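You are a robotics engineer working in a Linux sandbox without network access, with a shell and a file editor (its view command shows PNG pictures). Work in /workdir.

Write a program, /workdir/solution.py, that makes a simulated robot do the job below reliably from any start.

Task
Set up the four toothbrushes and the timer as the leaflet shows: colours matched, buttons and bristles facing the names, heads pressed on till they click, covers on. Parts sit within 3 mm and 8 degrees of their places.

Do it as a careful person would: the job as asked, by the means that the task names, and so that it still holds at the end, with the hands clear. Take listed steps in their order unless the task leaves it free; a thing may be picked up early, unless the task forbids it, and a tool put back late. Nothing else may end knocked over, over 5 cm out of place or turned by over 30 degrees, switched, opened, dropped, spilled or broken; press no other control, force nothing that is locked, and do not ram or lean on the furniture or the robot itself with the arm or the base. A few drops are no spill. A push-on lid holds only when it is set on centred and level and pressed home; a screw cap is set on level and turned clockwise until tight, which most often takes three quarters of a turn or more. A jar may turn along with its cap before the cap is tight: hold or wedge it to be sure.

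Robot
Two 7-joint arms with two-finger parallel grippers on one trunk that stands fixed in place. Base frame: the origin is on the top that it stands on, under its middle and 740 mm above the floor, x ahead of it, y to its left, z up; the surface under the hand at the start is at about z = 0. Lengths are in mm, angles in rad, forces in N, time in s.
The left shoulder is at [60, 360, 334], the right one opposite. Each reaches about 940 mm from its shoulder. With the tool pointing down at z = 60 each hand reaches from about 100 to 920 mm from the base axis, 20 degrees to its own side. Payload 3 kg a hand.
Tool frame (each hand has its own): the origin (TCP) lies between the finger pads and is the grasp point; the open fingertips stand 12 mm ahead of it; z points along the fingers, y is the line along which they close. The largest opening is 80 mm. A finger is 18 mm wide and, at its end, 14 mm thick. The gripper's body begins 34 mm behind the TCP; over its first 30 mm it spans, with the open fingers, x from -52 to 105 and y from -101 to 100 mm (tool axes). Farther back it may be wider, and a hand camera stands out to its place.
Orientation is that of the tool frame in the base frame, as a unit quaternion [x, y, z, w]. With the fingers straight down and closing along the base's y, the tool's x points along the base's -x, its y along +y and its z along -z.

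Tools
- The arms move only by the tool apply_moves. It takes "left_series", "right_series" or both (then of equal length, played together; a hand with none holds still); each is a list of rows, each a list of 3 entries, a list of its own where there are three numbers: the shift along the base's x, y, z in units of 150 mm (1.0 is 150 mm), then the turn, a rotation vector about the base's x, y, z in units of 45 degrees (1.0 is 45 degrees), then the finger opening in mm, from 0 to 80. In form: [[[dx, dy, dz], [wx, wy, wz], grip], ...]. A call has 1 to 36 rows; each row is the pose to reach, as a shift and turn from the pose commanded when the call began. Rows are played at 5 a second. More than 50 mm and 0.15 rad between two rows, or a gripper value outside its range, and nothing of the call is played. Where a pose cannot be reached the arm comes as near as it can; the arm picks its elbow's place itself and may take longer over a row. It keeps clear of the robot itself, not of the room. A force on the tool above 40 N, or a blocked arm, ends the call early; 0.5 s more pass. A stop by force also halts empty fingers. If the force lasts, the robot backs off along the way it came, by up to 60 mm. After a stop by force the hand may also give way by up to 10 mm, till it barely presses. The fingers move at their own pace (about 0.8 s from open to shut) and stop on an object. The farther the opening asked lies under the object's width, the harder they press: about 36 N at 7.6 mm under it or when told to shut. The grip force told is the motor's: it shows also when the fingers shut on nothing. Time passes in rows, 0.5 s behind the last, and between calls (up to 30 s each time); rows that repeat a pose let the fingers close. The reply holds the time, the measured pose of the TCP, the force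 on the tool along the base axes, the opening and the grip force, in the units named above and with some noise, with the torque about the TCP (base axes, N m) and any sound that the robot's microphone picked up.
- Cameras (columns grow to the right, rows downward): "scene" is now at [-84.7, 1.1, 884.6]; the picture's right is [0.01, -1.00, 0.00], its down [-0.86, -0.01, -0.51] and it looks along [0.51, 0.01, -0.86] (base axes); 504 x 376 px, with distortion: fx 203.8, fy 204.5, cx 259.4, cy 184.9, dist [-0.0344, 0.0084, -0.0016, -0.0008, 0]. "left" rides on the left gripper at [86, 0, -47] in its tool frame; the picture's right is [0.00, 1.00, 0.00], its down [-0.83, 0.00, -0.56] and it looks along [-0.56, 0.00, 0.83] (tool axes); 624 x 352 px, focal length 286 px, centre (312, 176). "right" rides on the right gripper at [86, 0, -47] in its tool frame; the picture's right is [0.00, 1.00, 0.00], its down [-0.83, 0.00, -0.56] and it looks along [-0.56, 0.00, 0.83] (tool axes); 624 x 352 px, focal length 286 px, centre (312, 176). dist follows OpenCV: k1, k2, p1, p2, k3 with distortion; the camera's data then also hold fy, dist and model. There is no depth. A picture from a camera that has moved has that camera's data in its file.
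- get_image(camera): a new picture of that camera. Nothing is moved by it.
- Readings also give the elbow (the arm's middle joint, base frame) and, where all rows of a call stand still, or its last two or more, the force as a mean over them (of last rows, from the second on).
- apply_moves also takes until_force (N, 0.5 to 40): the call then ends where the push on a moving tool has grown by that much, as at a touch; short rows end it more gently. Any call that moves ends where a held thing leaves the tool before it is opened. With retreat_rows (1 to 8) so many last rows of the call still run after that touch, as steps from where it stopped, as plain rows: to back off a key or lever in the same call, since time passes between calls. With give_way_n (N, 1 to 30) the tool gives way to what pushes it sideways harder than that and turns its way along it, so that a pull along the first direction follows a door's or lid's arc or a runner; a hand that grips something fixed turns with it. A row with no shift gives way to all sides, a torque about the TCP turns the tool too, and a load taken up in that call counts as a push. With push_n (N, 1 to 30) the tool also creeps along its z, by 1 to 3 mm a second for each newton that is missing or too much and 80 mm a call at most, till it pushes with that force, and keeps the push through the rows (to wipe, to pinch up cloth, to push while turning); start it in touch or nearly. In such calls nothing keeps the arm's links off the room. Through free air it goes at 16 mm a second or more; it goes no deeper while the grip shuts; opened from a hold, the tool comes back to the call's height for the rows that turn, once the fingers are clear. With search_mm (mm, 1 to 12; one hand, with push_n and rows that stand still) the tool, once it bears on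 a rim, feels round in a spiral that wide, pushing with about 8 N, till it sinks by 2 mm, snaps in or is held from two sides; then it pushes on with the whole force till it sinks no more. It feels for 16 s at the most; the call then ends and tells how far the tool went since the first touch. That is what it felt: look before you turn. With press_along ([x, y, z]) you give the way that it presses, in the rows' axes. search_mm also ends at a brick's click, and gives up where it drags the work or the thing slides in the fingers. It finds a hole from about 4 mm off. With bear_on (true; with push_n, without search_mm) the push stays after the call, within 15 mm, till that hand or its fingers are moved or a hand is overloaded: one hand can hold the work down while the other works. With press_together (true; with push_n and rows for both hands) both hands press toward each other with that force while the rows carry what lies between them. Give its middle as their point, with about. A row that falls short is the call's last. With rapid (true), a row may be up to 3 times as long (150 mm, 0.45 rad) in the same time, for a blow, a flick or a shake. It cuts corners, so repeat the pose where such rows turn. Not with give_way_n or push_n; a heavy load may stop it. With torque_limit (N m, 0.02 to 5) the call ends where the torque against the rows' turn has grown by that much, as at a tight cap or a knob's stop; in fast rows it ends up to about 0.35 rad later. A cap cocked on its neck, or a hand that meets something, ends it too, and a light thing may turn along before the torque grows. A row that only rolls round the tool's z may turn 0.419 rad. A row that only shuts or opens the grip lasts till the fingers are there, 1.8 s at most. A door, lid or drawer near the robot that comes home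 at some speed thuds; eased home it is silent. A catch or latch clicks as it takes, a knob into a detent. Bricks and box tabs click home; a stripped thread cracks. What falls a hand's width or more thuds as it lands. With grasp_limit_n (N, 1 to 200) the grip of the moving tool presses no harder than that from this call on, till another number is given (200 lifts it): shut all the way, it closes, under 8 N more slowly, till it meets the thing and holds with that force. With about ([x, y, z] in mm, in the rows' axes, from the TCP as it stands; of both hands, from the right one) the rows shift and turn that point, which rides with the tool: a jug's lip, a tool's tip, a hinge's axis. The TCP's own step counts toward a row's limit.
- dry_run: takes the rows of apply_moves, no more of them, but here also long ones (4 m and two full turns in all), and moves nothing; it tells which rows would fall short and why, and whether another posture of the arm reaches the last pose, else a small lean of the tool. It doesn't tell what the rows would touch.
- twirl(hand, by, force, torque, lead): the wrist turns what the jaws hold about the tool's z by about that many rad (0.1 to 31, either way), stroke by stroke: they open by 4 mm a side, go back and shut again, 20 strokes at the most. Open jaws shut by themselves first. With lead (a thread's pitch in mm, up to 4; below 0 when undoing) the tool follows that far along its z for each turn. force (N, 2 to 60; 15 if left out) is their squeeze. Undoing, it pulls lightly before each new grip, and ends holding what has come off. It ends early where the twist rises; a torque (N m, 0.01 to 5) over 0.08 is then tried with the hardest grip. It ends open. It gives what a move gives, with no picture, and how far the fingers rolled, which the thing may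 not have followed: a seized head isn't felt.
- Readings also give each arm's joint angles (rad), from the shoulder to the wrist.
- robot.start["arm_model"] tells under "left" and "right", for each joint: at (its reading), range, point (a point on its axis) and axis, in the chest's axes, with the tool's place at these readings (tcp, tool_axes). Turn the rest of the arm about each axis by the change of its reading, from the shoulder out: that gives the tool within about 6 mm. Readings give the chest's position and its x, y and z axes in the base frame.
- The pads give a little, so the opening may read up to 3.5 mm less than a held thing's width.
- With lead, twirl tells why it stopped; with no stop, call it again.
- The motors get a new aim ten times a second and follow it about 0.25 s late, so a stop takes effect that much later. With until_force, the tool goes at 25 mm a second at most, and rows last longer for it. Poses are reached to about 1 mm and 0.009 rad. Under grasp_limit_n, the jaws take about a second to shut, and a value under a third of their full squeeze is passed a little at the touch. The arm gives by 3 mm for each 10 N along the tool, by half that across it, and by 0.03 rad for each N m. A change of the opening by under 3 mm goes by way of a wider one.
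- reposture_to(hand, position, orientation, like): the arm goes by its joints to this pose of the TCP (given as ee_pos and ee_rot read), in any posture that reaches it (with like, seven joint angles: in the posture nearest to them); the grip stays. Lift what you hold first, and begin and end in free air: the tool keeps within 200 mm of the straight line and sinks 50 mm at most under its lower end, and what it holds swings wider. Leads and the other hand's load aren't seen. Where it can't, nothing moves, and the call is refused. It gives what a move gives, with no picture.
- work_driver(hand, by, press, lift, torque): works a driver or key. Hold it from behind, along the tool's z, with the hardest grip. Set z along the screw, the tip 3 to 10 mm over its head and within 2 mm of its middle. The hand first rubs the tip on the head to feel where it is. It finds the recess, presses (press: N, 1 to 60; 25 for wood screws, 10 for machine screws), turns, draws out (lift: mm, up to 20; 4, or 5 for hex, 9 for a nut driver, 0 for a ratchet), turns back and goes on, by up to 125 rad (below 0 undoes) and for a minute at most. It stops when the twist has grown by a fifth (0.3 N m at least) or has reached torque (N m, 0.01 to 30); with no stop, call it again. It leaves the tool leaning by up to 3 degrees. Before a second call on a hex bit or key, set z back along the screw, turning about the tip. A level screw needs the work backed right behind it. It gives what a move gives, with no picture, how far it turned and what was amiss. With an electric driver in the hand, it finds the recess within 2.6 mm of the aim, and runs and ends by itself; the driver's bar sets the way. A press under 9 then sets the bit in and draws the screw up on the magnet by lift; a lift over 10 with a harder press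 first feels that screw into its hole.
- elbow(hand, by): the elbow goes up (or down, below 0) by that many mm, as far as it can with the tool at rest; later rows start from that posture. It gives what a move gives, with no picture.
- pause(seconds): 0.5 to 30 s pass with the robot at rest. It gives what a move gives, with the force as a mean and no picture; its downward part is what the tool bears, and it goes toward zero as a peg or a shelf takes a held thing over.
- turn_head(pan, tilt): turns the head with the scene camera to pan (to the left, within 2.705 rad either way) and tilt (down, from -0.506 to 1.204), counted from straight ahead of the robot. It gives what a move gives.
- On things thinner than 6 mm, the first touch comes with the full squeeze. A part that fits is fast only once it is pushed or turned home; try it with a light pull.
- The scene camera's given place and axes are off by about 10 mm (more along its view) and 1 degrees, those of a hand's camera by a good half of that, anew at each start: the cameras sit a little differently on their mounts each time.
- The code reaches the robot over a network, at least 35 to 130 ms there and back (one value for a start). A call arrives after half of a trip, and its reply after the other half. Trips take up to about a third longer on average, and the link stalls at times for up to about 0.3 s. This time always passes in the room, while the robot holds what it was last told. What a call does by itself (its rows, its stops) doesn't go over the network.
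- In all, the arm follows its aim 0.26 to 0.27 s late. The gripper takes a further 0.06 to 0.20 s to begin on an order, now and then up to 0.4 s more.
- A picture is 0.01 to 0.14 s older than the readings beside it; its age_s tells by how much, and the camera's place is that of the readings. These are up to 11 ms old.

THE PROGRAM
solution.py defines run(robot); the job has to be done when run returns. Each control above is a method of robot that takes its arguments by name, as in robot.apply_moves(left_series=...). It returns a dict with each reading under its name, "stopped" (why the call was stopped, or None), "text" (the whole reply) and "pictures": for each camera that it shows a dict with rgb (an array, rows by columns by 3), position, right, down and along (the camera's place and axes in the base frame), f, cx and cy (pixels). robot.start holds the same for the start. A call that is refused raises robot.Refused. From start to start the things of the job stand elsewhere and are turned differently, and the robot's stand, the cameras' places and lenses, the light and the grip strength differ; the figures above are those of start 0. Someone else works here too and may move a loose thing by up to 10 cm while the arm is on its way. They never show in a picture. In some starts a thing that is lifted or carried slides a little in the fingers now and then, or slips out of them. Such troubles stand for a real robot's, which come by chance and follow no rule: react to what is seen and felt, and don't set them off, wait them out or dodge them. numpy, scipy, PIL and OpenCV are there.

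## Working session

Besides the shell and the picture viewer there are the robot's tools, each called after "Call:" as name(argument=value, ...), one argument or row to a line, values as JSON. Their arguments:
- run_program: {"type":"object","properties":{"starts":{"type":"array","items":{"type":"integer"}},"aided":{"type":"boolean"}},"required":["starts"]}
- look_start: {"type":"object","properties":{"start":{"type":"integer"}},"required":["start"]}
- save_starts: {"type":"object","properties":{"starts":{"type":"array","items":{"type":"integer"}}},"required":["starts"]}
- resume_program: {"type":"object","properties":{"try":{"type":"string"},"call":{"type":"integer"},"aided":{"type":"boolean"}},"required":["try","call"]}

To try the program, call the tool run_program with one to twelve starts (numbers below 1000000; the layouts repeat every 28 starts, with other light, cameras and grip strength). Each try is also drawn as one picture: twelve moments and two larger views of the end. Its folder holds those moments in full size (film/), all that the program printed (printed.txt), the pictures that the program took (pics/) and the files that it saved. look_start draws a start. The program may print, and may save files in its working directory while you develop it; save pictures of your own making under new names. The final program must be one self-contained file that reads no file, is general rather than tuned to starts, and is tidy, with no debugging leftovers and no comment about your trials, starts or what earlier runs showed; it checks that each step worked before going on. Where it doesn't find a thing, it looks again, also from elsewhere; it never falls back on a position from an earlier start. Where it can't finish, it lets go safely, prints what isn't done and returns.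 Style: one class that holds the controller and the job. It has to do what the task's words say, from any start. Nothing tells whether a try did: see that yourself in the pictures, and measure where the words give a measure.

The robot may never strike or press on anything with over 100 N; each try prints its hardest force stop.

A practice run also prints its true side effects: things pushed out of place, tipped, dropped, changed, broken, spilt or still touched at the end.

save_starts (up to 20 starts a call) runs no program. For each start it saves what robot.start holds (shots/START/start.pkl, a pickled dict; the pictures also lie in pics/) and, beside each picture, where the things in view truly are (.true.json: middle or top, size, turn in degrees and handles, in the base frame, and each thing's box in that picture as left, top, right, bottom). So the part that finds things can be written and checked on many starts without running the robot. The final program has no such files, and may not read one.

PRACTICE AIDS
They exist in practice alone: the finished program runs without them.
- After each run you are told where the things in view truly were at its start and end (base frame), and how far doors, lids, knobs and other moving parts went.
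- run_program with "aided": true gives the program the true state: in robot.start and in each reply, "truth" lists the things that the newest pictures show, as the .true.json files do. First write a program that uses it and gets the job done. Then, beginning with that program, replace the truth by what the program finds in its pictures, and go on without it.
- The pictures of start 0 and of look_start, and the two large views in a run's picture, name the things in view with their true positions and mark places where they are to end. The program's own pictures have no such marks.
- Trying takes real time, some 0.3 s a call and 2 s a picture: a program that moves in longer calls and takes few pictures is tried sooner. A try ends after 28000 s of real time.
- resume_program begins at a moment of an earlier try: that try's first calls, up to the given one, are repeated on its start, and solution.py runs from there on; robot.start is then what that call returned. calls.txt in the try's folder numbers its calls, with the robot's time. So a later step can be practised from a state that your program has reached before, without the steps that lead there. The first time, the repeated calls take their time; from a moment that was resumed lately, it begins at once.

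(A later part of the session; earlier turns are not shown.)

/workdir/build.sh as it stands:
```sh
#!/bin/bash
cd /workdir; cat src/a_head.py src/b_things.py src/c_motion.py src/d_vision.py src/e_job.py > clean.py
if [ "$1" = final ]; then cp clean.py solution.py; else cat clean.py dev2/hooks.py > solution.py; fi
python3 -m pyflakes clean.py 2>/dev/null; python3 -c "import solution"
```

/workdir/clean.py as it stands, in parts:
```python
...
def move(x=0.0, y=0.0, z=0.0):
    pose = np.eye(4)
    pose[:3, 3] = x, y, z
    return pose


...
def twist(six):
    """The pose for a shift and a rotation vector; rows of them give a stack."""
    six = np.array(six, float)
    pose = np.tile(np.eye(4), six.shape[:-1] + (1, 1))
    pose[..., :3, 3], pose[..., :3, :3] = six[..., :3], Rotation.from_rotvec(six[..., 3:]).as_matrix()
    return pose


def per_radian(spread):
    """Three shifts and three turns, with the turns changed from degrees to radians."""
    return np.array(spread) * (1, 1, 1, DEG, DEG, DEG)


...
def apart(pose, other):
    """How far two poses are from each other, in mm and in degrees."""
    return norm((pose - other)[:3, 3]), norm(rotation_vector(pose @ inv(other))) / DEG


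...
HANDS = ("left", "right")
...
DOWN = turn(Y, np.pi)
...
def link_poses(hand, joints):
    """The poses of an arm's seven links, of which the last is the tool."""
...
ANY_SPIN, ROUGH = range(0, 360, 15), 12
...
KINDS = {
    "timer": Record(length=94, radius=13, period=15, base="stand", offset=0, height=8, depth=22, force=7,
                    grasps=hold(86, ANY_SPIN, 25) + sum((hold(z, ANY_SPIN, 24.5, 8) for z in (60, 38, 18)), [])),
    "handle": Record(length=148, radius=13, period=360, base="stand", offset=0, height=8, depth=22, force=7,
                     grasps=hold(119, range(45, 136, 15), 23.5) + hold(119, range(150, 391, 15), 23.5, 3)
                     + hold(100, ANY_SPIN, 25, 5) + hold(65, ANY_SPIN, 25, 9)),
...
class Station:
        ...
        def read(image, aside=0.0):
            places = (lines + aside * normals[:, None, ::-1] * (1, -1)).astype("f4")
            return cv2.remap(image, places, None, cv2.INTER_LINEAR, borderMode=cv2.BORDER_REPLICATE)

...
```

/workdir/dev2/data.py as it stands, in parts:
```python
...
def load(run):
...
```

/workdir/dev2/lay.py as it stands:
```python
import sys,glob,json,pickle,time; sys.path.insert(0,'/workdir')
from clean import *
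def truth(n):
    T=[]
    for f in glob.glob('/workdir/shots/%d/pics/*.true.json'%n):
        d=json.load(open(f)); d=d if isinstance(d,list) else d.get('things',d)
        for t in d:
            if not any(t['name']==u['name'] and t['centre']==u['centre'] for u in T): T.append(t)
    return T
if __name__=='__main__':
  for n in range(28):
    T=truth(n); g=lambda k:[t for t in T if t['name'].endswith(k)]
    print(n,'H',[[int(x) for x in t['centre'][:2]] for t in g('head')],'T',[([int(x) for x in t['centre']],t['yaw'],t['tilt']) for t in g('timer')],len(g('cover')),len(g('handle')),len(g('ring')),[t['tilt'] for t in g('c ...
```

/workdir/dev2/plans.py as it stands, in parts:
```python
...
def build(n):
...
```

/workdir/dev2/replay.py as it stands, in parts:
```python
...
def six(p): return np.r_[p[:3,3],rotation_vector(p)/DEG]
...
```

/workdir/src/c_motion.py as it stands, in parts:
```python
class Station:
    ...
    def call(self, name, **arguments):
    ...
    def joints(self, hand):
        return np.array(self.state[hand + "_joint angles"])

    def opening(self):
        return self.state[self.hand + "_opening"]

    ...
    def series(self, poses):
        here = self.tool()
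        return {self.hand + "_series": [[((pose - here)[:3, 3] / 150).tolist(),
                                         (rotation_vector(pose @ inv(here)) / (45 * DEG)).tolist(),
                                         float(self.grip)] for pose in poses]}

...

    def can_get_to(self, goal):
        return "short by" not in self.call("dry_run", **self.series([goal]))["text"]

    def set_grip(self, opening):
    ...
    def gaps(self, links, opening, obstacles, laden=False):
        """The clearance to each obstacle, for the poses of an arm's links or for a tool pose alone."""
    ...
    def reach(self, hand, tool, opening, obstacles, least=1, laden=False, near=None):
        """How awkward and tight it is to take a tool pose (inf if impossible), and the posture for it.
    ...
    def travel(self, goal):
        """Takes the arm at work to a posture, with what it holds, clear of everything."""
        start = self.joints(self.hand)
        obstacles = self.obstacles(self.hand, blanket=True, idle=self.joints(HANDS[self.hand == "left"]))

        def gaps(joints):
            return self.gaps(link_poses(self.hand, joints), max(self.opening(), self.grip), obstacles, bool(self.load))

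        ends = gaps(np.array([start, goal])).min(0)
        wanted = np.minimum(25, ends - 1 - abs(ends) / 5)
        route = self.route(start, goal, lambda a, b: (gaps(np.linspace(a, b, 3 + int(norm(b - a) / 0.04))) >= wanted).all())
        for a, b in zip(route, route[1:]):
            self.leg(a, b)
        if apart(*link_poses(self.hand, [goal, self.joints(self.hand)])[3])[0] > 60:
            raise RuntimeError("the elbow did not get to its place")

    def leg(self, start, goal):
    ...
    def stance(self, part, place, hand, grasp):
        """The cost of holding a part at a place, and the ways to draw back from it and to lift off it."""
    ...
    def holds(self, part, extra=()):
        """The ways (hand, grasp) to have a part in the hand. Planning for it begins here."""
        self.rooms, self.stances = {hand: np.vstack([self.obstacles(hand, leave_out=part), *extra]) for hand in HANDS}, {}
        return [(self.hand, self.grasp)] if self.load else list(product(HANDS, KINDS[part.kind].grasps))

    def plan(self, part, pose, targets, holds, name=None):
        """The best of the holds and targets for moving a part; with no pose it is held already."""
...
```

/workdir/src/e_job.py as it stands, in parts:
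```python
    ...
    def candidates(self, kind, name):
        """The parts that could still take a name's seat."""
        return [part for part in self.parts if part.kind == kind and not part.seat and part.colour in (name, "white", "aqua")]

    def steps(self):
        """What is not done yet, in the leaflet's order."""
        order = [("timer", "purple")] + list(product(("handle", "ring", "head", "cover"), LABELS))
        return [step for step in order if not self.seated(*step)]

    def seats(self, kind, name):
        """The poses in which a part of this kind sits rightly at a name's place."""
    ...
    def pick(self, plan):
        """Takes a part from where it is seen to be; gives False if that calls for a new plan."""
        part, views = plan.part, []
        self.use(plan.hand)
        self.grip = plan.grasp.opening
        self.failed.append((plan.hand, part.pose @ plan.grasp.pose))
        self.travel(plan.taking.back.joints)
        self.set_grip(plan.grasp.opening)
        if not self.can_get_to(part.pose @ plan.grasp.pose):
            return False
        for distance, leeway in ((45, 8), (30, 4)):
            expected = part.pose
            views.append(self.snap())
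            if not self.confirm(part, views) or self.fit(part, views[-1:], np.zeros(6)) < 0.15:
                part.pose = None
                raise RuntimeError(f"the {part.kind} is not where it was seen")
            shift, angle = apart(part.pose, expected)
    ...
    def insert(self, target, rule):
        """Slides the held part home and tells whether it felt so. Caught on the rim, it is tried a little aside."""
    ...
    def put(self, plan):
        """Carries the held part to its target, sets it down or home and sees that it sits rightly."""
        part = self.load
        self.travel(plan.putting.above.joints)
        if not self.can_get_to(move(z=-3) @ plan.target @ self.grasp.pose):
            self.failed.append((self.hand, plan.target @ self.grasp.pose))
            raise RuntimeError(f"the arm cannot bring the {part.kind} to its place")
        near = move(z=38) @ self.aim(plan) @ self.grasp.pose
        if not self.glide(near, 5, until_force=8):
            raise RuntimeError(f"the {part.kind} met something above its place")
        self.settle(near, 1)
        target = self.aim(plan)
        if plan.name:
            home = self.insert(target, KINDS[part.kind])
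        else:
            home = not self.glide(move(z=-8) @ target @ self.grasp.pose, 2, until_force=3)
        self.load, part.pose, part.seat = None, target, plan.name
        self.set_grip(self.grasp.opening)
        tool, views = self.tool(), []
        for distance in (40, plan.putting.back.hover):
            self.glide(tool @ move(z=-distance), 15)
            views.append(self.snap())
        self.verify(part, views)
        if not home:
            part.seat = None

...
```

```bash
cd /workdir; n=$(grep -n "STEP head orange" runs/025_start3043/log.txt | head -1 | cut -d: -f1); sed -n "$((n-14)),$((n+45))p" runs/025_start3043/log.txt | cut -c1-210; grep -c "posture off" runs/025_*/log.txt; grep -h "refused" runs/025_*/log.txt | cut -c1-200 | head -20
```

```text
  insert True calls 7 click True err [-1.8 1.2 0.1 -0.1 0.1 -0.1]
  #567 p99 refine head:white T sup 0.65 [224.3 -15.4 134.0 -0.0 -0.0 -119.4] moved 0.2 
STEP head green #567 t=770
  plan ('left', 'green', np.float64(6.6), '[0.0 0.0 70.0 -0.0 -0.0 -90.0]') head 1.1s
  #579 p100 refine head:white T sup 0.55 [357.1 -356.9 4.0 0.0 0.0 -88.9] moved 0.3 
  #583 p101 refine head:white T sup 0.56 [357.2 -357.0 4.0 -0.0 -0.0 -90.4] moved 0.2 
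  #603 p103 hold sup 0.44 fit [-0.7 -0.4 -0.4 -0.5 0.4 0.0] used 0.0 0.0 open 11.4 
  aim sup 0.58 moved [-0.1  0.1] [171.3 -114.0 134.0 -0.0 -0.0 -118.3]
  #608 p104 hold sup 0.48 fit [-0.7 -0.2 -0.1 -0.3 0.5 0.0] used 0.0 0.0 open 11.4 
  aim sup 0.53 moved [-0.1 -0.1] [171.2 -114.0 134.0 -0.0 -0.0 -118.3]
  #614 apply_moves stopped stopped in row 14 (left hand): the force on the tool changed by as much as was asked; the  heard None z [172.4, -114.4, 209.7] F [0.0, -0.5, 0.0] open 11.4
  #615 apply_moves stopped stopped in row 8 (left hand): the force on the tool changed by as much as was asked; the c heard snap z [171.9, -114.8, 204.7] F [-0.2, -0.4, 1.3] open 11.4
  insert True calls 7 click True err [0.4 0.6 -0.1 -0.1 -0.0 -0.0]
  #622 p106 refine head:white T sup 0.64 [172.0 -113.8 134.0 -0.0 -0.0 -115.7] moved 0.8 
STEP head orange #622 t=844
  plan ('right', None, np.float64(5.7), '[0.0 0.0 70.0 -23.5 23.5 87.8]') head 17.4s
  #631 p107 refine head:white T sup 0.39 [356.9 -412.8 4.0 0.0 0.0 -89.7] moved 0.3 
  #635 p108 refine head:white T sup 0.39 [357.0 -412.8 4.0 0.0 0.0 -89.6] moved 0.1 
  #649 p110 hold sup 0.62 fit [-0.3 -0.3 0.2 -0.3 0.2 0.0] used 0.0 0.0 open 11.5 
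  aim sup 0.62 moved [-0.4  0.1] [260.0 -210.0 0.0 0.0 0.0 -60.0]
  #653 p111 hold sup 0.56 fit [-0.3 -0.4 0.4 -0.4 0.1 0.0] used 0.0 0.0 open 11.5 
  aim sup 0.56 moved [-0.5  0. ] [260.0 -210.0 0.0 0.0 0.0 -60.0]
  #654 apply_moves stopped stopped in row 20 (right hand): the force on the tool changed by as much as was asked; the heard None z [261.2, -209.5, 70.0] F [0.3, -0.8, 2.0] open 11.5
  #661 p113 refine head:white T sup 0.52 [260.5 -209.3 0.0 0.0 0.0 -59.8] moved 0.9 
STEP head orange #661 t=908
  plan ('right', 'orange', np.float64(19.7), '[0.0 0.0 70.0 -46.7 46.7 80.9]') head 4.5s
  #666 p114 refine head:white T sup 0.51 [260.7 -209.4 0.0 0.0 0.0 -59.2] moved 0.2 
  #670 p115 refine head:white T sup 0.48 [260.6 -209.4 0.0 0.0 0.0 -60.0] moved 0.1 
  refused ('reposture_to',) it found no way there; nothing moved [-0.21, -0.9, 0.55, 2.89, 0.9, 2.09, 0.45]
!! advance the elbow did not get to its place
STEP head orange #702 t=965
  plan ('right', 'orange', np.float64(11.0), '[0.0 -0.3 70.8 -46.9 46.6 81.1]') head 0.0s
  refused ('reposture_to',) it found no way there; nothing moved [-0.14, -0.87, 0.48, 2.89, 0.88, 2.04, 0.48]
!! advance the elbow did not get to its place
STEP head orange #722 t=999
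  plan ('right', None, np.float64(9.2), '[0.0 -0.3 70.8 -46.9 46.6 81.1]') head 1.4s
  #726 p127 hold sup 0.20 fit [-0.0 0.1 0.1 0.1 -0.0 0.0] used 0.0 0.0 open 11.8 
  aim sup 0.20 moved [ 0.  -0.1] [320.0 -90.0 0.0 -0.0 -0.0 -150.0]
  #730 p128 hold sup 0.21 fit [-0.0 0.0 0.1 0.1 -0.0 0.0] used 0.0 0.0 open 11.8 
  aim sup 0.21 moved [ 0. -0.] [320.0 -90.0 0.0 -0.0 -0.0 -150.0]
  #731 apply_moves stopped stopped in row 20 (right hand): the force on the tool changed by as much as was asked; the heard None z [320.4, -90.9, 70.8] F [0.0, -0.4, -0.1] open 11.8
  #738 p130 refine head:white T sup 0.40 [320.3 -91.3 0.0 -0.0 -0.0 -150.0] moved 1.4 
STEP head orange #738 t=1022
  plan ('right', 'orange', np.float64(20.7), '[0.0 0.0 70.0 -46.7 46.7 80.9]') head 1.4s
  #743 p131 refine head:white T sup 0.47 [319.9 -91.4 0.0 -0.0 -0.0 -148.4] moved 0.4 
  #747 p132 refine head:white T sup 0.40 [320.2 -91.3 0.0 -0.0 -0.0 -150.5] moved 0.3 
  refused ('reposture_to',) it found no way there; nothing moved [-0.21, -0.9, 0.55, 2.89, 0.9, 2.09, 0.45]
!! advance the elbow did not get to its place
STEP head orange #780 t=1077
  plan ('right', 'orange', np.float64(11.1), '[-0.0 0.9 70.5 -46.8 47.0 81.1]') head 0.0s
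  refused ('reposture_to',) it found no way there; nothing moved [-0.2, -0.89, 0.54, 2.88, 0.89, 2.08, 0.45]
!! advance the elbow did not get to its place
STEP head orange #799 t=1108
  plan ('right', None, np.float64(8.8), '[-0.0 0.9 70.5 -46.8 47.0 81.1]') head 2.5s
  #803 p144 hold sup 0.39 fit [0.1 -1.5 1.8 -1.4 0.0 0.0] used 2.3 1.4 open 11.5 
  aim sup 0.39 moved [-0.8  1.3] [290.0 -150.0 0.0 -0.0 -0.0 -150.0]
  #807 p145 hold sup 0.36 fit [-0.0 -0.3 -0.2 -0.2 0.0 0.0] used 0.0 0.0 open 11.5 
  aim sup 0.36 moved [-0.1  0.2] [290.0 -150.0 0.0 -0.0 -0.0 -150.0]
  #808 apply_moves stopped stopped in row 20 (right hand): the force on the tool changed by as much as was asked; the heard None z [290.8, -150.1, 70.6] F [0.4, -0.1, 0.6] open 11.5
  #815 p147 refine head:white T sup 0.42 [292.1 -150.9 0.0 -0.0 -0.0 -149.8] moved 2.2 
runs/025_start3024/log.txt:0
runs/025_start3025/log.txt:0
runs/025_start3027/log.txt:0
runs/025_start3029/log.txt:0
runs/025_start3033/log.txt:0
runs/025_start3038/log.txt:0
runs/025_start3039/log.txt:0
runs/025_start3042/log.txt:0
runs/025_start3043/log.txt:0
runs/025_start3044/log.txt:0
  refused ('reposture_to',) it found no way there; nothing moved [0.12, 0.11, 0.7, 2.47, 1.12, 1.15, -2.48]
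  refused ('reposture_to',) it found no way there; nothing moved [-0.21, -0.9, 0.55, 2.89, 0.9, 2.09, 0.45]
  refused ('reposture_to',) it found no way there; nothing moved [-0.14, -0.87, 0.48, 2.89, 0.88, 2.04, 0.48]
  refused ('reposture_to',) it found no way there; nothing moved [-0.21, -0.9, 0.55, 2.89, 0.9, 2.09, 0.45]
  refused ('reposture_to',) it found no way there; nothing moved [-0.2, -0.89, 0.54, 2.88, 0.89, 2.08, 0.45]
  refused ('reposture_to',) it found no way there; nothing moved [-0.21, -0.9, 0.55, 2.89, 0.9, 2.09, 0.45]
  refused ('reposture_to',) it found no way there; nothing moved [-0.21, -0.9, 0.55, 2.89, 0.9, 2.09, 0.45]
  refused ('reposture_to',) it found no way there; nothing moved [-0.21, -0.9, 0.55, 2.89, 0.9, 2.09, 0.45]
  refused ('reposture_to',) it found no way there; nothing moved [-0.21, -0.9, 0.55, 2.88, 0.9, 2.1, 0.45]
  refused ('reposture_to',) it found no way there; nothing moved [-0.21, -0.9, 0.55, 2.89, 0.9, 2.09, 0.45]
  refused ('reposture_to',) it found no way there; nothing moved [-0.22, -0.9, 0.55, 2.89, 0.9, 2.09, 0.45]
  refused ('reposture_to',) it found no way there; nothing moved [-0.21, -0.9, 0.55, 2.89, 0.9, 2.09, 0.45]
  refused ('reposture_to',) it found no way there; nothing moved [-0.2, -0.88, 0.53, 2.89, 0.89, 2.07, 0.45]
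```

```bash
cd /workdir; ./dr '025_start3025' '025_start3038'; grep -B6 -A8 "not where" runs/025_start3027/log.txt | cut -c1-200
```

```text
== 025_start3025
#273 slip 0]  !!of the fingers p66:r.05 p66:r.71 F:haT p66:r.63 p66:r.33 F:coT PLpink5.5 p67:r.65 p68:r.70 IT
== 025_start3038
#177 slip ]  !!of the fingers p49:r.07 p49:r.71 F:haT PLpink5.0 p50:r.74 p51:r.69 IT
  insert True calls 6 click False err [0.7 0.6 -0.1 0.0 -0.0 0.1]
  #725 p120 refine cover:aqua T sup 0.72 [145.6 -125.5 186.0 -0.0 -0.0 -133.3] moved 0.2 
STEP cover pink #725 t=952
  plan ('right', 'pink', np.float64(3.3), '[0.0 0.0 24.0 23.5 -0.0 178.5]') cover 2.4s
  #734 p121 refine cover:aqua T sup 0.59 [400.7 -467.1 4.0 0.0 0.0 -48.8] moved 0.3 
  #737 p122 refine cover:aqua T sup 0.25 [400.7 -467.1 4.0 0.0 0.0 -48.8] moved 0.0 
!! advance the cover is not where it was seen
  #785 p136 refine cover:aqua T sup 0.08 [188.0 -79.2 181.5 0.0 0.0 -35.1] moved 7.6 
  #785 p136 refine cover:aqua T sup 0.61 [391.1 -413.6 4.0 0.0 0.0 -44.9] moved 1.4 
  #785 p136 refine cover:aqua T sup 0.39 [383.8 -420.6 23.4 44.8 101.9 102.3] moved 23.7 
  find cover:aqua True [391.1 -413.6 4.0 0.0 0.0 -44.9] 0.70
STEP cover pink #785 t=1059
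  plan ('right', 'pink', np.float64(3.6), '[0.0 0.0 24.0 0.0 15.0 0.0]') cover 1.6s
  #795 p137 refine cover:aqua T sup 0.57 [497.1 -355.4 0.0 0.0 0.0 -30.0] moved 0.3 
  #799 p138 refine cover:aqua T sup 0.61 [497.2 -355.2 0.0 0.0 0.0 -29.9] moved 0.2 
```

```bash
cd /workdir; cat dev2/calls.py; python3 dev2/calls.py 025_start3043 674 690 200; grep -B12 -A3 "refused" runs/025_start30[0-3]*/log.txt runs/025_start304[24]/log.txt| cut -c1-200 | head -30
```

```text
import sys,pickle,glob,numpy as np; sys.path.insert(0,'/workdir')
from clean import *
np.set_printoptions(suppress=True,precision=2,linewidth=200)
st,rec=pickle.load(open('/workdir/runs/'+sys.argv[1]+'/rec.pkl','rb'))
for n in range(int(sys.argv[2]),int(sys.argv[3])+1):
    name,k,r=rec[n-1]
    if name in('pause','get_image','dry_run'): continue
    h=k.get('hand') or [x for x in HANDS if x+'_series' in k][0]
    rows=k.get(h+'_series')
    extra=[l for l in r['text'].split('\n') if not l.startswith(('t:','left_','right_','chest','head ','truth'))]
    print(n,name[:5],h[0],rows and (np.array(rows[-1][0])*150).round(1),r[h+'_ee_pos'],np.array(r[h+'_joint angles']),'F%.0f'%norm(r[h+'_wrist_force']),' '.join(extra)[:int(sys.argv[4]) if len(sys.argv)>4 else 130])
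674 apply r [-23.1 -12.9 -15.1] [259.0, -209.9, 70.1] [ 0.64  0.39 -0.04  2.46  0.08  1.33  0.01] F1 right joints allow a turn about the tool's z of: [2.618, -4.712]
675 apply r [ 1.6  0.5 -0.1] [261.5, -208.5, 69.6] [ 0.64  0.4  -0.04  2.46  0.07  1.34  0.01] F1 right joints allow a turn about the tool's z of: [2.618, -4.712]
676 apply r [-0.9 -0.9  0.4] [260.3, -209.4, 69.7] [ 0.64  0.39 -0.04  2.46  0.07  1.34  0.01] F1 right joints allow a turn about the tool's z of: [2.618, -4.712]
677 apply r [0.3 0.  0.3] [261.2, -209.5, 69.8] [ 0.63  0.39 -0.04  2.46  0.08  1.33  0.  ] F0 right joints allow a turn about the tool's z of: [2.618, -4.712]
678 apply r [-0.6  0.1  0.2] [260.4, -209.5, 70.8] [ 0.64  0.39 -0.04  2.46  0.07  1.34  0.01] F1 right joints allow a turn about the tool's z of: [2.618, -4.712]
679 apply r [0. 0. 0.] [260.4, -209.5, 70.8] [ 0.64  0.39 -0.04  2.46  0.07  1.34  0.01] F0 right joints allow a turn about the tool's z of: [2.618, -4.712]
682 apply r [  0.   0. 110.] [260.4, -208.7, 180.8] [ 0.63  0.09 -0.03  2.49  0.06  1.61  0.04] F1 right joints allow a turn about the tool's z of: [1.92, -3.665]
683 repos r None [186.9, -189.5, 288.1] [ 0.22 -0.4   0.25  2.69  0.48  1.85  0.24] F0 
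684 apply r [-16.    5.4  15.3] [171.0, -185.0, 303.5] [ 0.21 -0.52  0.23  2.74  0.56  1.88  0.33] F1 right joints allow a turn about the tool's z of: [2.269, -5.236]
685 apply r [-13.    7.7   9. ] [157.6, -176.6, 311.6] [ 0.19 -0.62  0.22  2.8   0.65  1.9   0.43] F1 right joints allow a turn about the tool's z of: [2.269, -5.411]
686 apply r [-8.7  6.6  4.2] [148.9, -170.4, 316.8] [ 0.17 -0.72  0.22  2.86  0.73  1.9   0.52] F1 right joints allow a turn about the tool's z of: [2.094, -5.411]
687 apply r [-4.4  7.7 -2.8] [144.7, -162.4, 313.9] [ 0.15 -0.8   0.23  2.92  0.81  1.87  0.62] F1 right joints allow a turn about the tool's z of: [1.92, -5.411]
688 repos r None [386.4, -388.9, 336.6] [-0.16 -0.47  0.02  2.5   0.09  1.45  0.22] F1 
runs/025_start3025/log.txt-  #133 p29 refine timer:purple T sup 0.71 [219.6 -304.3 25.7 82.1 57.2 44.9] moved 0.3 
runs/025_start3025/log.txt-  #138 p30 refine timer:purple T sup 0.66 [219.6 -304.1 25.7 82.2 57.1 44.8] moved 0.1 
runs/025_start3025/log.txt-  #154 p32 hold sup 0.61 fit [0.5 0.6 0.7 1.3 -0.3 0.0] used 0.0 0.0 open 22.9 
runs/025_start3025/log.txt-  aim sup 0.61 moved [ 0.9 -0.1] [316.8 63.2 13.0 83.1 38.4 31.6]
runs/025_start3025/log.txt-  #158 p33 hold sup 0.59 fit [0.5 0.2 0.6 0.7 -0.4 0.0] used 0.0 0.0 open 22.9 
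runs/025_start3025/log.txt-  aim sup 0.59 moved [ 0.8 -0.1] [316.8 63.2 13.0 83.1 38.4 31.6]
runs/025_start3025/log.txt-  #159 apply_moves stopped stopped in row 20 (left hand): the force on the tool changed by as much as was asked; the  heard None z [344.7, 36.2, 21.4] F [0.2, 0.4, 0.0] open
runs/025_start3025/log.txt-  #166 p35 refine timer:purple T sup 0.63 [320.4 67.8 13.0 83.2 38.0 31.1] moved 5.8 
runs/025_start3025/log.txt-STEP timer purple #166 t=300
runs/025_start3025/log.txt-  plan ('left', 'purple', np.float64(17.7), '[-2.3 8.7 86.0 -39.0 -50.9 -67.6]') timer 5.9s
runs/025_start3025/log.txt-  #171 p36 refine timer:purple T sup 0.87 [320.5 67.3 13.0 83.2 38.1 31.2] moved 0.6 
runs/025_start3025/log.txt-  #174 p37 refine timer:purple T sup 0.81 [320.6 67.2 13.0 83.2 38.1 31.3] moved 0.2 
runs/025_start3025/log.txt:  refused ('reposture_to',) it found no way there; nothing moved [0.12, 0.11, 0.7, 2.47, 1.12, 1.15, -2.48]
runs/025_start3025/log.txt-  #194 p39 hold sup 0.67 fit [-0.2 0.8 -0.8 0.5 0.2 0.0] used 0.0 0.0 open 23.9 
runs/025_start3025/log.txt-  aim sup 0.00 moved [0. 0.] [240.2 -56.5 8.0 0.0 0.0 -68.1]
runs/025_start3025/log.txt-  #198 p40 hold sup 0.66 fit [0.2 -0.9 -0.0 -0.1 0.1 -0.0] used 0.0 0.0 open 23.9 
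```

```bash
cd /workdir; grep -n -A14 "refused" runs/023_start1023/log.txt | cut -c1-200 | head -30; grep -h refused runs/02[1-4]*/log.txt | cut -c1-160 | head -20
```

```text
180:  refused ('reposture_to',) it found no way there; nothing moved [-0.78, -0.43, 1.16, 2.66, 0.44, 1.78, 0.3]
181:  refused ('reposture_to',) it found no way there; nothing moved [-0.4, -1.34, 0.75, 2.8, 0.89, 2.09, 0.33]
182-  #649 posture off [-1.5  2.5  1.8  0.1 -0.9 -0.8  1.1]
183-  #651 p110 hold sup 0.59 fit [-0.2 -0.2 -0.5 -0.1 0.2 0.0] used 0.0 0.0 open 11.6 
184-  aim sup 0.52 moved [-0.  -0.1] [181.5 -165.3 134.0 -0.0 -0.0 -115.9]
185-  #656 p111 hold sup 0.61 fit [-0.2 -0.1 -0.5 -0.1 0.3 0.0] used 0.0 0.0 open 11.6 
186-  aim sup 0.55 moved [0.1 0.2] [181.6 -165.2 134.0 -0.0 -0.0 -115.9]
187-  insert False calls 8 click False err [0.3 0.6 16.1 0.0 0.1 0.0]
188-  #671 p113 refine head:white T sup 0.42 [179.3 -164.3 134.0 -0.0 -0.0 -116.2] moved 2.4 
189-STEP cover blue #671 t=880
190-  plan ('right', 'blue', np.float64(1.9), '[0.0 0.0 24.0 0.0 -0.0 180.0]') cover 2.7s
191-  #683 p114 refine cover:aqua T sup 0.60 [393.2 -101.3 0.0 0.0 0.0 5.5] moved 0.4 
192-  #687 p115 refine cover:aqua T sup 0.61 [393.2 -101.3 0.0 0.0 0.0 5.2] moved 0.1 
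193-  #700 p117 hold sup 0.55 fit [-1.7 -0.0 -0.3 -0.0 3.4 -0.0] used 1.8 3.4 open 19.7 
194-  aim sup 0.59 moved [ 0.1 -0.2] [276.4 38.3 186.0 0.0 0.0 64.1]
195-  #704 p118 hold sup 0.45 fit [0.9 0.1 0.1 0.0 -1.5 0.0] used 0.0 0.0 open 19.7 
  refused ('reposture_to',) it found no way there; nothing moved [-0.24, -0.02, 0.57, 2.59, 0.99, 1.33, -2.6]
  refused ('reposture_to',) it found no way there; nothing moved [-0.78, -0.43, 1.16, 2.66, 0.44, 1.78, 0.3]
  refused ('reposture_to',) it found no way there; nothing moved [-0.4, -1.34, 0.75, 2.8, 0.89, 2.09, 0.33]
  refused ('reposture_to',) it found no way there; nothing moved [2.06, 0.25, -0.84, 2.55, -2.0, 0.96, -3.46]
```

```bash
cd /workdir; python3 - <<'E'
p='src/c_motion.py'; s=open(p).read()
s=s.replace('''        if apart(*link_poses(self.hand, [goal, self.joints(self.hand)])[3])[0] > 60:
            raise RuntimeError("the elbow did not get to its place")
''','')
s=s.replace('''    def can_get_to(self, goal):
        return "short by" not in self.call("dry_run", **self.series([goal]))["text"]
''','''    def can_get_to(self, goal, part):
        """Tells whether a straight move from the present posture reaches a pose, clear of all but the part."""
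        obstacles = self.obstacles(self.hand, leave_out=part)
        cost, _ = self.reach(self.hand, goal, self.opening(), obstacles, least=-5, near=self.joints(self.hand))
        return cost < np.inf and "short by" not in self.call("dry_run", **self.series([goal]))["text"]
''')
open(p,'w').write(s)
p='src/e_job.py'; s=open(p).read()
s=s.replace("self.can_get_to(part.pose @ plan.grasp.pose)","self.can_get_to(part.pose @ plan.grasp.pose, part)")
s=s.replace('''        self.travel(plan.putting.above.joints)
        if not self.can_get_to(move(z=-3) @ plan.target @ self.grasp.pose):
            self.failed.append((self.hand, plan.target @ self.grasp.pose))
            raise RuntimeError(f"the arm cannot bring the {part.kind} to its place")
''','''        self.failed.append((self.hand, plan.target @ self.grasp.pose))
        self.travel(plan.putting.above.joints)
        if not self.can_get_to(move(z=-3) @ plan.target @ self.grasp.pose, part):
            raise RuntimeError(f"the arm cannot bring the {part.kind} to its place")
        self.failed.pop()
''')
open(p,'w').write(s)
E
./build.sh; cat > /tmp/t.py <<'E'
import sys; sys.path.insert(0,'/workdir/dev2')
from plans import *
s=build(19)
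for k,name in s.steps()[:12]:
    part=s.candidates(k,name)[0]; part.pose,part.seat=s.seats(k,name)[0],name
part=s.candidates('head','orange')[0]; seat=s.seats('head','orange')[0]; print(six(seat))
g=move(z=70)@twist(per_radian([0,0,0,-46.7,46.7,80.9]))@DOWN
ob=s.obstacles('right',leave_out=part); j=np.array([0.15,-0.8,0.23,2.92,0.81,1.87,0.62])
c,q=s.reach('right',move(z=-3)@seat@g,11,ob,least=-5,near=j); print(c,q,s.gaps(link_poses('right',q),11,ob).round().tolist()[:14])
s.holds(part)
for h in HANDS:
  for gr in KINDS['head'].grasps:
    if gr.cost<ROUGH:
        st=s.stance(part,seat,h,gr)
        if st.cost<np.inf: print(h,six(gr.pose@DOWN),'%.1f'%st.cost,st.above.hover,st.above.joints)
E
python3 /tmp/t.py
```

```text
[ 145.69 -163.82  134.     -0.     -0.   -118.  ]
3.112094328045607 [-0.28 -0.59  0.81  2.98  1.    1.71  0.25] [177.0, 132.0, 185.0, 392.0, 86.0, 409.0, 16.0, 176.0, 222.0, 336.0, 382.0, 397.0, 441.0, 381.0]
left [  0.     9.    70.   -35.18  35.18  84.92] 9.8 65 [0.32 0.67 1.09 1.76 0.04 1.54 0.95]
left [  0.     0.    70.   -46.72  46.72  80.93] 6.8 110 [0.26 0.89 1.24 1.63 0.07 1.75 1.11]
left [  0.     5.    70.   -46.72  46.72  80.93] 5.6 110 [0.27 0.9  1.23 1.61 0.07 1.76 1.11]
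left [  0.     9.    70.   -46.72  46.72  80.93] 5.4 110 [0.27 0.9  1.23 1.59 0.06 1.77 1.11]
left [  0.     0.    70.   -58.11  58.11  75.73] 5.0 110 [0.55 0.74 0.77 1.51 0.47 1.97 0.91]
left [  0.     5.    70.   -58.11  58.11  75.73] 5.2 110 [0.56 0.75 0.76 1.49 0.47 1.98 0.91]
left [  0.     9.    70.   -58.11  58.11  75.73] 5.7 110 [0.63 0.72 0.65 1.47 0.51 2.02 0.88]
left [  0.     0.    70.   -58.11 -58.11 -75.73] 5.1 110 [ 0.58  0.72  0.72  1.51  0.49  1.98 -2.25]
left [  0.     5.    70.   -58.11 -58.11 -75.73] 5.3 110 [ 0.67  0.7   0.6   1.48  0.54  2.02 -2.29]
left [  0.     9.    70.   -58.11 -58.11 -75.73] 5.6 110 [ 0.68  0.7   0.59  1.46  0.54  2.03 -2.29]
left [  0.     0.    70.   -46.72 -46.72 -80.93] 6.0 110 [ 0.33  0.76  1.09  1.62  0.19  1.77 -2.13]
left [  0.     5.    70.   -46.72 -46.72 -80.93] 4.9 110 [ 0.34  0.77  1.08  1.6   0.18  1.78 -2.13]
left [  0.     9.    70.   -46.72 -46.72 -80.93] 5.2 110 [ 0.29  0.88  1.19  1.59  0.09  1.77 -2.05]
left [  0.     9.    70.   -35.18 -35.18 -84.92] 8.9 65 [ 0.52  0.51  0.81  1.76  0.21  1.56 -2.33]
right [  0.     0.    70.   -46.72  46.72  80.93] 4.3 110 [-0.13 -0.86  0.47  2.89  0.87  2.03  0.48]
right [  0.     5.    70.   -46.72  46.72  80.93] 3.8 110 [-0.03 -0.81  0.38  2.89  0.84  1.97  0.52]
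right [  0.     9.    70.   -46.72  46.72  80.93] 3.5 110 [ 0.15 -0.76  0.2   2.9   0.78  1.86  0.6 ]
right [  0.     0.    70.   -58.11  58.11  75.73] 2.1 110 [ 0.27 -0.57  0.03  2.9   0.81  1.9   0.56]
right [  0.     5.    70.   -58.11  58.11  75.73] 1.9 110 [ 0.29 -0.56 -0.    2.89  0.8   1.89  0.56]
right [  0.     9.    70.   -58.11  58.11  75.73] 1.7 110 [ 0.3  -0.54 -0.02  2.88  0.78  1.89  0.56]
right [  0.     0.    70.   -58.11 -58.11 -75.73] 2.1 110 [ 0.08 -0.58  0.22  2.89  0.84  1.97 -2.64]
right [  0.     5.    70.   -58.11 -58.11 -75.73] 1.9 110 [ 0.1  -0.56  0.19  2.88  0.83  1.97 -2.64]
right [  0.     9.    70.   -58.11 -58.11 -75.73] 1.7 110 [ 0.11 -0.55  0.17  2.87  0.81  1.96 -2.64]
right [  0.     0.    70.   -46.72 -46.72 -80.93] 4.4 110 [-0.17 -0.88  0.51  2.89  0.88  2.06 -2.68]
right [  0.     5.    70.   -46.72 -46.72 -80.93] 3.9 110 [-0.08 -0.82  0.42  2.89  0.85  1.99 -2.64]
right [  0.     9.    70.   -46.72 -46.72 -80.93] 3.5 110 [ 0.01 -0.78  0.33  2.89  0.81  1.93 -2.6 ]
```

```bash
cd /workdir; python3 - <<'E'
import pickle,numpy as np,glob
st=pickle.load(open('runs/025_start3043/rec.pkl','rb'))[0]
m=st['arm_model']['right']; print([j['range'] for j in (m['joints'] if 'joints' in m else m)] if not isinstance(m,dict) or 'joints' in m else m)
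mx=[]
for f in sorted(glob.glob('runs/02[35]*/rec.pkl')):
    rec=pickle.load(open(f,'rb'))[1]
    J=np.array([r[h+'_joint angles'] for n,k,r in rec for h in ('left','right') if h+'_joint angles' in r]); print(f[5:18],J.min(0).round(2),J.max(0).round(2),sum('short' in r['text'] for n,k,r in rec))
E
```

```text
{'at': [-0.12322, -0.2248, 0.46984, 2.43456, 0.12793, 0.91228, 0.25779], 'range': [[-2.86234, 2.86234], [-1.72788, 1.72788], [-2.86234, 2.86234], [0.10472, 3.03687], [-2.86234, 2.86234], [-0.57596, 3.12414], [-3.64774, 2.07694]], 'point': [[60.0, -360.0, 0.0], [60.0, -360.0, 0.0], [-9.9, -351.3, 308.1], [65.8, -323.1, 324.5], [405.2, -222.7, 154.2], [405.2, -222.7, 154.2], [490.3, -200.3, 47.2]], 'axis': [[0.0, 0.0, 1.0], [0.123, 0.9924, 0.0], [-0.2213, 0.0274, 0.9748], [-0.3284, 0.9391, -0.101], [0.7648, 0.2016, -0.612], [-0.2549, 0.967, 0.0], [0.0, 0.0, -1.0]], 'slides': [False, False, False, False, False, False, False], 'tcp': [490.3, -200.3, -52.8], 'tool_axes': [[-1.0, 0.0, 0.0], [0.0, 1.0, 0.0], [0.0, 0.0, -1.0]]}
023_start1014 [-0.84 -1.28 -0.38  1.07 -0.89 -0.07 -3.13] [1.36 1.38 1.13 3.   1.03 1.94 1.79] 0
023_start1019 [-0.96 -1.25 -0.36  1.02 -0.83  0.04 -3.41] [1.77 1.37 1.07 2.99 0.91 1.94 1.85] 0
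023_start1021 [-0.9  -1.25 -0.71  1.03 -0.56 -0.01 -3.38] [1.79 1.08 0.52 2.97 0.79 1.94 1.77] 0
023_start1023 [-2.   -1.25 -0.67  1.94 -0.75  0.08 -3.42] [2.04 1.46 2.57 3.03 2.2  1.94 1.83] 3
023_start1025 [-0.57 -1.26 -0.75  1.65 -0.69  0.08 -3.19] [1.88 0.65 0.6  3.02 0.67 1.94 1.78] 0
023_start1029 [-0.61 -1.26 -0.96  1.49 -0.32  0.09 -3.28] [1.99 0.92 0.72 2.98 0.67 1.94 1.88] 0
023_start1031 [-0.6  -1.25 -0.89  1.35 -0.74  0.02 -3.23] [2.22 1.06 0.69 3.03 0.56 1.94 1.75] 0
023_start1033 [-0.87 -1.26 -0.54  1.39 -0.47 -0.03 -3.36] [1.51 0.97 1.2  2.96 0.46 1.94 1.78] 0
023_start1034 [-0.75 -1.25 -0.74  1.27 -0.95  0.09 -3.39] [2.07 1.01 1.44 2.97 0.9  1.94 1.73] 0
023_start1035 [-0.59 -1.26 -0.65  1.96 -0.87  0.22 -3.32] [1.48 0.48 1.04 3.01 0.72 1.94 1.81] 0
025_start3024 [-0.57 -1.25 -0.43  0.78 -1.02  0.02 -3.31] [1.4  1.32 0.51 3.   0.65 1.94 1.77] 0
025_start3025 [-0.59 -1.25 -0.9   1.47 -0.54 -0.06 -3.33] [2.26 0.95 1.14 2.97 1.18 1.94 1.76] 0
025_start3027 [-0.64 -1.26 -1.14  1.25 -0.73  0.01 -3.36] [1.92 1.03 0.55 3.01 0.98 1.94 1.76] 0
025_start3029 [-0.57 -1.25 -0.81  1.08 -0.94  0.02 -3.2 ] [1.64 1.09 0.68 3.   1.27 1.94 1.81] 0
025_start3033 [-0.76 -1.26 -0.91  1.03 -2.83 -0.34 -3.06] [2.31 1.08 1.69 3.01 0.6  1.94 1.79] 0
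025_start3038 [-0.95 -1.25 -0.46  1.73 -0.94 -0.04 -3.32] [1.41 0.67 0.88 3.03 0.66 1.94 1.76] 0
025_start3039 [-0.58 -1.3  -2.05  2.22 -0.69 -0.03 -3.24] [2.05 0.44 1.04 3.02 2.18 2.11 1.78] 0
025_start3042 [-0.58 -1.25 -0.27  0.77 -0.82 -0.18 -3.49] [1.48 1.08 0.88 2.96 0.73 1.94 1.67] 0
025_start3043 [-0.74 -1.26 -0.82  1.01 -0.23 -0.02 -3.3 ] [2.2  1.09 0.56 3.03 1.42 1.94 1.85] 0
025_start3044 [-0.58 -1.25 -0.47  1.42 -0.7  -0.01 -3.04] [1.78 0.9  0.7  3.   1.3  1.94 1.76] 0
```

```bash
cd /workdir; python3 - <<'E'
import pickle,numpy as np,glob
np.set_printoptions(suppress=True,precision=2,linewidth=200)
for f in ['runs/025_start3033/rec.pkl','runs/025_start3039/rec.pkl']:
    rec=pickle.load(open(f,'rb'))[1]; print(f); last=0
    for i,(n,k,r) in enumerate(rec,1):
        h=k.get('hand') or ([x for x in ('left','right') if x+'_series' in k] or [None])[0]
        if not h or h+'_joint angles' not in r: continue
        j=np.array(r[h+'_joint angles'])
        if abs(j[2])>1.5 or abs(j[4])>1.6:
            if i>last+1: 
                n0,k0,r0=[x for x in rec[:i-1] if h+'_joint angles' in x[2]][-1]; print(i-1,n0[:5],np.array(r0[h+'_joint angles']),r0[h+'_ee_pos'])
            last=i; print(i,n[:5],h[0],j,r[h+'_ee_pos'],r[h+'_elbow'],'like',k.get('like') and np.array(k['like']))
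E
```

```text
runs/025_start3033/rec.pkl
273 repos [-0.21  0.56  1.42  1.98 -0.14  1.    0.13] [294.0, -180.6, 317.0]
274 repos l [-0.26  0.63  1.5   2.08 -0.17  1.05  0.14] [247.0, -156.9, 296.4] [265.6, 329.8, 586.6] like [-0.26  0.66  1.51  2.08 -0.2   1.05  0.15]
275 repos l [-0.11  0.62  1.69  2.2  -0.42  1.09  0.1 ] [85.0, -148.8, 293.3] [242.4, 299.0, 598.0] like [-0.11  0.64  1.69  2.2  -0.44  1.1   0.12]
276 repos l [-0.02  0.2   1.5   2.31 -0.27  0.83  0.47] [113.7, -146.7, 236.6] [128.8, 279.3, 641.4] like [-0.03  0.22  1.51  2.31 -0.3   0.84  0.48]
293 pause [ 0.28  0.35  1.16  2.34 -0.48  0.71  0.49] [113.9, -146.5, 172.6]
294 apply l [-0.08  0.2   1.56  2.31 -0.26  0.84  0.33] [116.1, -146.7, 242.2] [132.1, 285.0, 641.0] like None
687 repos [-0.31 -0.37  0.62  2.89 -1.5   0.13 -1.02] [412.5, -225.0, 187.2]
688 repos r [-0.48 -0.29  0.73  2.96 -2.08 -0.29 -1.28] [276.5, -217.8, 132.8] [58.5, -294.4, 655.6] like [-0.48 -0.29  0.72  2.96 -2.05 -0.3  -1.31]
689 apply r [-0.49 -0.29  0.74  2.95 -2.08 -0.3  -1.28] [276.5, -217.8, 132.6] [60.2, -299.8, 652.2] like None
692 pause [-0.49 -0.29  0.74  2.95 -2.08 -0.3  -1.28] [276.6, -217.9, 132.6]
693 apply r [-0.02 -0.13  0.24  2.95 -2.08 -0.13 -1.34] [280.4, -215.8, 113.1] [100.4, -341.6, 655.0] like None
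694 apply r [ 0.   -0.13  0.23  2.95 -2.09 -0.12 -1.34] [281.5, -214.9, 114.0] [98.0, -341.7, 658.4] like None
696 pause [ 0.   -0.13  0.23  2.95 -2.09 -0.12 -1.34] [281.4, -215.0, 114.0]
697 apply r [ 0.28 -0.03  0.03  2.85 -2.42 -0.09 -0.93] [285.2, -213.2, 99.5] [131.2, -336.2, 655.1] like None
698 apply r [ 0.29 -0.03  0.03  2.85 -2.44 -0.09 -0.91] [284.0, -214.3, 99.3] [131.1, -338.5, 652.3] like None
699 apply r [ 0.31 -0.03  0.02  2.85 -2.46 -0.07 -0.87] [284.3, -213.9, 98.4] [132.1, -336.2, 653.6] like None
700 apply r [ 0.34 -0.02  0.01  2.83 -2.52 -0.09 -0.8 ] [285.5, -213.5, 99.0] [132.0, -332.4, 650.2] like None
701 apply r [ 0.29  0.12  0.16  2.75 -2.82 -0.01 -0.4 ] [292.2, -209.2, 70.0] [172.5, -310.5, 636.6] like None
702 apply r [ 0.28  0.12  0.18  2.76 -2.83 -0.01 -0.39] [290.7, -210.0, 69.5] [172.5, -310.5, 636.6] like None
703 apply r [ 0.29  0.12  0.17  2.75 -2.82 -0.01 -0.4 ] [291.9, -209.0, 70.6] [170.5, -312.2, 638.8] like None
704 apply r [ 0.24  0.11  0.19  2.77 -2.73  0.   -0.53] [290.9, -210.0, 69.5] [170.4, -317.8, 640.3] like None
705 apply r [ 0.2   0.12  0.24  2.76 -2.77 -0.01 -0.47] [290.8, -210.1, 69.4] [170.6, -320.6, 638.1] like None
706 apply r [ 0.2   0.12  0.24  2.76 -2.77 -0.01 -0.47] [290.8, -210.1, 69.4] [170.6, -320.6, 638.1] like None
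708 pause [ 0.2   0.12  0.24  2.76 -2.77 -0.01 -0.47] [290.8, -210.1, 69.4]
709 apply r [-0.66 -0.3   0.91  2.92 -1.99 -0.34 -1.36] [290.3, -209.1, 135.1] [64.6, -281.3, 651.3] like None
runs/025_start3039/rec.pkl
73 repos [-0.12 -0.4   0.08  2.68  0.96  0.82 -1.21] [484.0, -306.3, 293.1]
74 repos r [-0.17  0.05  0.1   2.56  1.92  0.43 -2.41] [539.6, -389.6, 162.9] [159.9, -369.7, 646.0] like [-0.22  0.05  0.14  2.56  1.92  0.43 -2.41]
75 apply r [-0.17  0.05  0.1   2.56  1.92  0.43 -2.4 ] [539.5, -389.3, 164.0] [161.3, -369.4, 643.4] like None
78 pause [-0.17  0.05  0.1   2.56  1.92  0.43 -2.4 ] [539.5, -389.3, 164.1]
79 apply r [-0.13  0.27  0.11  2.4   2.1   0.41 -2.56] [579.2, -364.5, 116.8] [223.5, -372.4, 615.7] like None
80 apply r [-0.13  0.26  0.11  2.4   2.09  0.41 -2.56] [578.5, -365.9, 117.9] [220.1, -370.7, 615.4] like None
81 apply r [-0.13  0.27  0.11  2.39  2.09  0.41 -2.56] [579.7, -365.8, 117.7] [221.9, -373.6, 616.6] like None
83 pause [-0.13  0.27  0.11  2.39  2.09  0.41 -2.56] [579.7, -365.8, 117.7]
84 apply r [-0.16  0.31  0.15  2.35  2.13  0.4  -2.59] [590.1, -359.7, 108.0] [236.3, -374.2, 608.8] like None
85 apply r [-0.16  0.31  0.15  2.35  2.13  0.4  -2.6 ] [589.2, -360.5, 107.5] [236.3, -374.2, 608.8] like None
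86 apply r [-0.13  0.41  0.14  2.27  2.17  0.39 -2.64] [607.6, -350.4, 86.8] [258.1, -376.3, 592.4] like None
87 apply r [-0.13  0.41  0.14  2.27  2.17  0.39 -2.64] [608.0, -349.4, 85.7] [258.9, -374.2, 587.6] like None
88 apply r [-0.13  0.41  0.14  2.27  2.18  0.39 -2.64] [607.0, -349.5, 85.5] [257.9, -372.2, 592.7] like None
89 apply r [-0.14  0.41  0.14  2.27  2.17  0.4  -2.64] [607.0, -349.7, 85.4] [259.0, -374.0, 591.2] like None
90 apply r [-0.13  0.41  0.14  2.27  2.18  0.39 -2.64] [607.1, -349.4, 85.6] [262.0, -373.3, 591.5] like None
91 apply r [-0.13  0.41  0.14  2.27  2.18  0.39 -2.64] [607.1, -349.5, 85.5] [262.0, -373.3, 591.5] like None
93 pause [-0.13  0.41  0.14  2.27  2.18  0.39 -2.64] [607.1, -349.5, 85.5]
94 apply r [-0.14  0.13  0.19  2.38  1.81  0.32 -2.2 ] [605.9, -349.8, 195.0] [178.8, -360.8, 635.6] like None
656 pause [ 1.2   0.34 -1.09  2.67  0.4   0.91 -0.31] [356.5, -354.8, 74.0]
657 apply r [ 2.05  0.43 -2.    2.65  0.35  1.26 -0.32] [355.1, -354.9, 186.8] [79.4, -237.0, 635.3] like None
658 repos r [ 1.47  0.41 -2.05  2.64  0.45  1.45 -0.37] [301.0, -483.1, 197.9] [143.0, -277.6, 640.7] like [ 1.52  0.37 -2.1   2.64  0.42  1.44 -0.34]
659 repos r [ 1.11  0.32 -1.69  2.46  0.42  1.68 -0.21] [324.6, -469.1, 218.5] [175.9, -316.1, 639.8] like [ 1.11  0.3  -1.68  2.46  0.41  1.68 -0.19]
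660 repos r [ 1.06  0.23 -1.55  2.47  0.52  1.62 -0.22] [352.2, -427.5, 203.2] [170.5, -332.2, 640.1] like [ 1.07  0.2  -1.55  2.47  0.5   1.6  -0.19]
```

```bash
cd /workdir; cat dev2/drops.py; python3 - <<'E'
import pickle,numpy as np,glob
np.set_printoptions(suppress=True,precision=1,linewidth=200)
for f in sorted(glob.glob('runs/0[12]*/rec.pkl')):
    try: rec=pickle.load(open(f,'rb'))[1]
    except Exception as e: continue
    for i,x in enumerate(rec):
        n,k,r=x[:3]
        if 'held thing left' in str(r.get('text')):
            h='left' if 'left hand' in r['text'] else 'right'
            print(f[5:20],i+1,[(a[0][:5],a[2]['t'],a[2].get(h+'_ee_pos'),a[2].get(h+'_opening')) for a in rec[i-2:i+1]],r.get('heard'))
E
```

```text
# ---- simulated drops
def _drop(self, phase):
    if not hasattr(self, 'drops'):
        rng = np.random.default_rng(int(abs(self.robot.start['left_ee_pos'][0] * 10 + self.robot.start['pictures']['scene']['position'][1] * 100)))
        self.drops = {k: rng.choice(['low', 'lift', 'way', 'over'], p=[.2, .3, .25, .25]) for k in rng.choice(list(KINDS), 3, replace=False, p=[.14, .2, .2, .23, .23])}
        self.skip = {k: 0 if k == 'timer' else rng.integers(3) for k in KINDS}
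    if self.load and self.drops.get(self.load.kind) == phase and sum(p.kind == self.load.kind and bool(p.seat) for p in self.parts) >= self.skip[self.load.kind]:
        del self.drops[self.load.kind]; _log('DROP', _nm(self.load), phase, self.tool()[:3, 3])
        for g in (self.opening() + 8, 0): r = self.robot.apply_moves(**{self.hand + '_series': [[[0, 0, 0], [0, 0, 0], g]] * 3})
        self.call('pause', seconds=.5)
_glide = Station.glide
def _g(self, goal, *a, **k):
    if self.load and not getattr(self, 'lifted', 0):
        self.lifted = 1
        if getattr(self, 'drops', None) is None: _drop(self, '')
        if self.drops.get(self.load.kind) == 'low': _glide(self, move(z=25) @ self.tool()); _drop(self, 'low')
        r = _glide(self, goal, *a, **k); _drop(self, 'lift'); return r
    if not self.load: self.lifted = 0
    return _glide(self, goal, *a, **k)
Station.glide = _g
_leg = Station.leg
def _l(self, a, b):
    if self.load and self.drops.get(self.load.kind) == 'way' and norm(a[:6] - b[:6]) > .3: _leg(self, a, (a + b) / 2); _drop(self, 'way'); a = (a + b) / 2
    return _leg(self, a, b)
Station.leg = _l
_wrap('insert', None, lambda s, *a: _drop(s, 'over'))Traceback (most recent call last):
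  File "<stdin>", line 10, in <module>
KeyError: 't'
```

```bash
cd /workdir; python3 - <<'E'
import pickle,numpy as np,glob
np.set_printoptions(suppress=True,precision=1,linewidth=200)
for f in sorted(glob.glob('runs/0[12]*/rec.pkl')):
    try: rec=pickle.load(open(f,'rb'))[1]
    except Exception as e: continue
    for i,x in enumerate(rec):
        n,k,r=x[:3]
        if 'held thing left' in str(r.get('text')):
            h='left' if '(left hand)' in r['text'] else 'right'
            print(f[5:20],i+1,[(a[0][:5],a[2].get('t'),a[2].get(h+'_ee_pos'),a[2].get(h+'_opening')) for a in rec[i-2:i+1]],r.get('heard'))
E
grep -c "slip" runs/0*/log.txt | grep -v ":0"
```

```text
022_start353/re 1116 [('pause', 1620.4, [252.9, -82.1, 314.2], 11.5), ('get_i', None, None, None), ('apply', 1622.4, [252.6, -82.2, 235.9], 0.1)] thud, thud
023_start1029/r 908 [('get_i', None, None, None), ('apply', 1106.7, [245.2, 153.7, 133.8], 19.7), ('repos', 1107.9, [245.4, 155.2, 181.1], 0.0)] snap
025_start3025/r 273 [('pause', 435.4, [352.6, 321.7, 123.6], 23.0), ('get_i', None, None, None), ('apply', 437.5, [352.9, 321.7, 199.0], 0.2)] None
025_start3038/r 177 [('pause', 264.6, [398.8, 380.7, 122.8], 22.6), ('get_i', None, None, None), ('apply', 266.8, [399.2, 380.2, 202.3], 0.0)] None
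runs/021_start235/log.txt:1
runs/022_start265/log.txt:6
runs/022_start295/log.txt:6
runs/022_start324/log.txt:2
runs/022_start353/log.txt:8
runs/022_start384/log.txt:6
runs/022_start443/log.txt:6
runs/022_start472/log.txt:4
runs/023_start1029/log.txt:2
runs/025_start3025/log.txt:2
runs/025_start3038/log.txt:2
```

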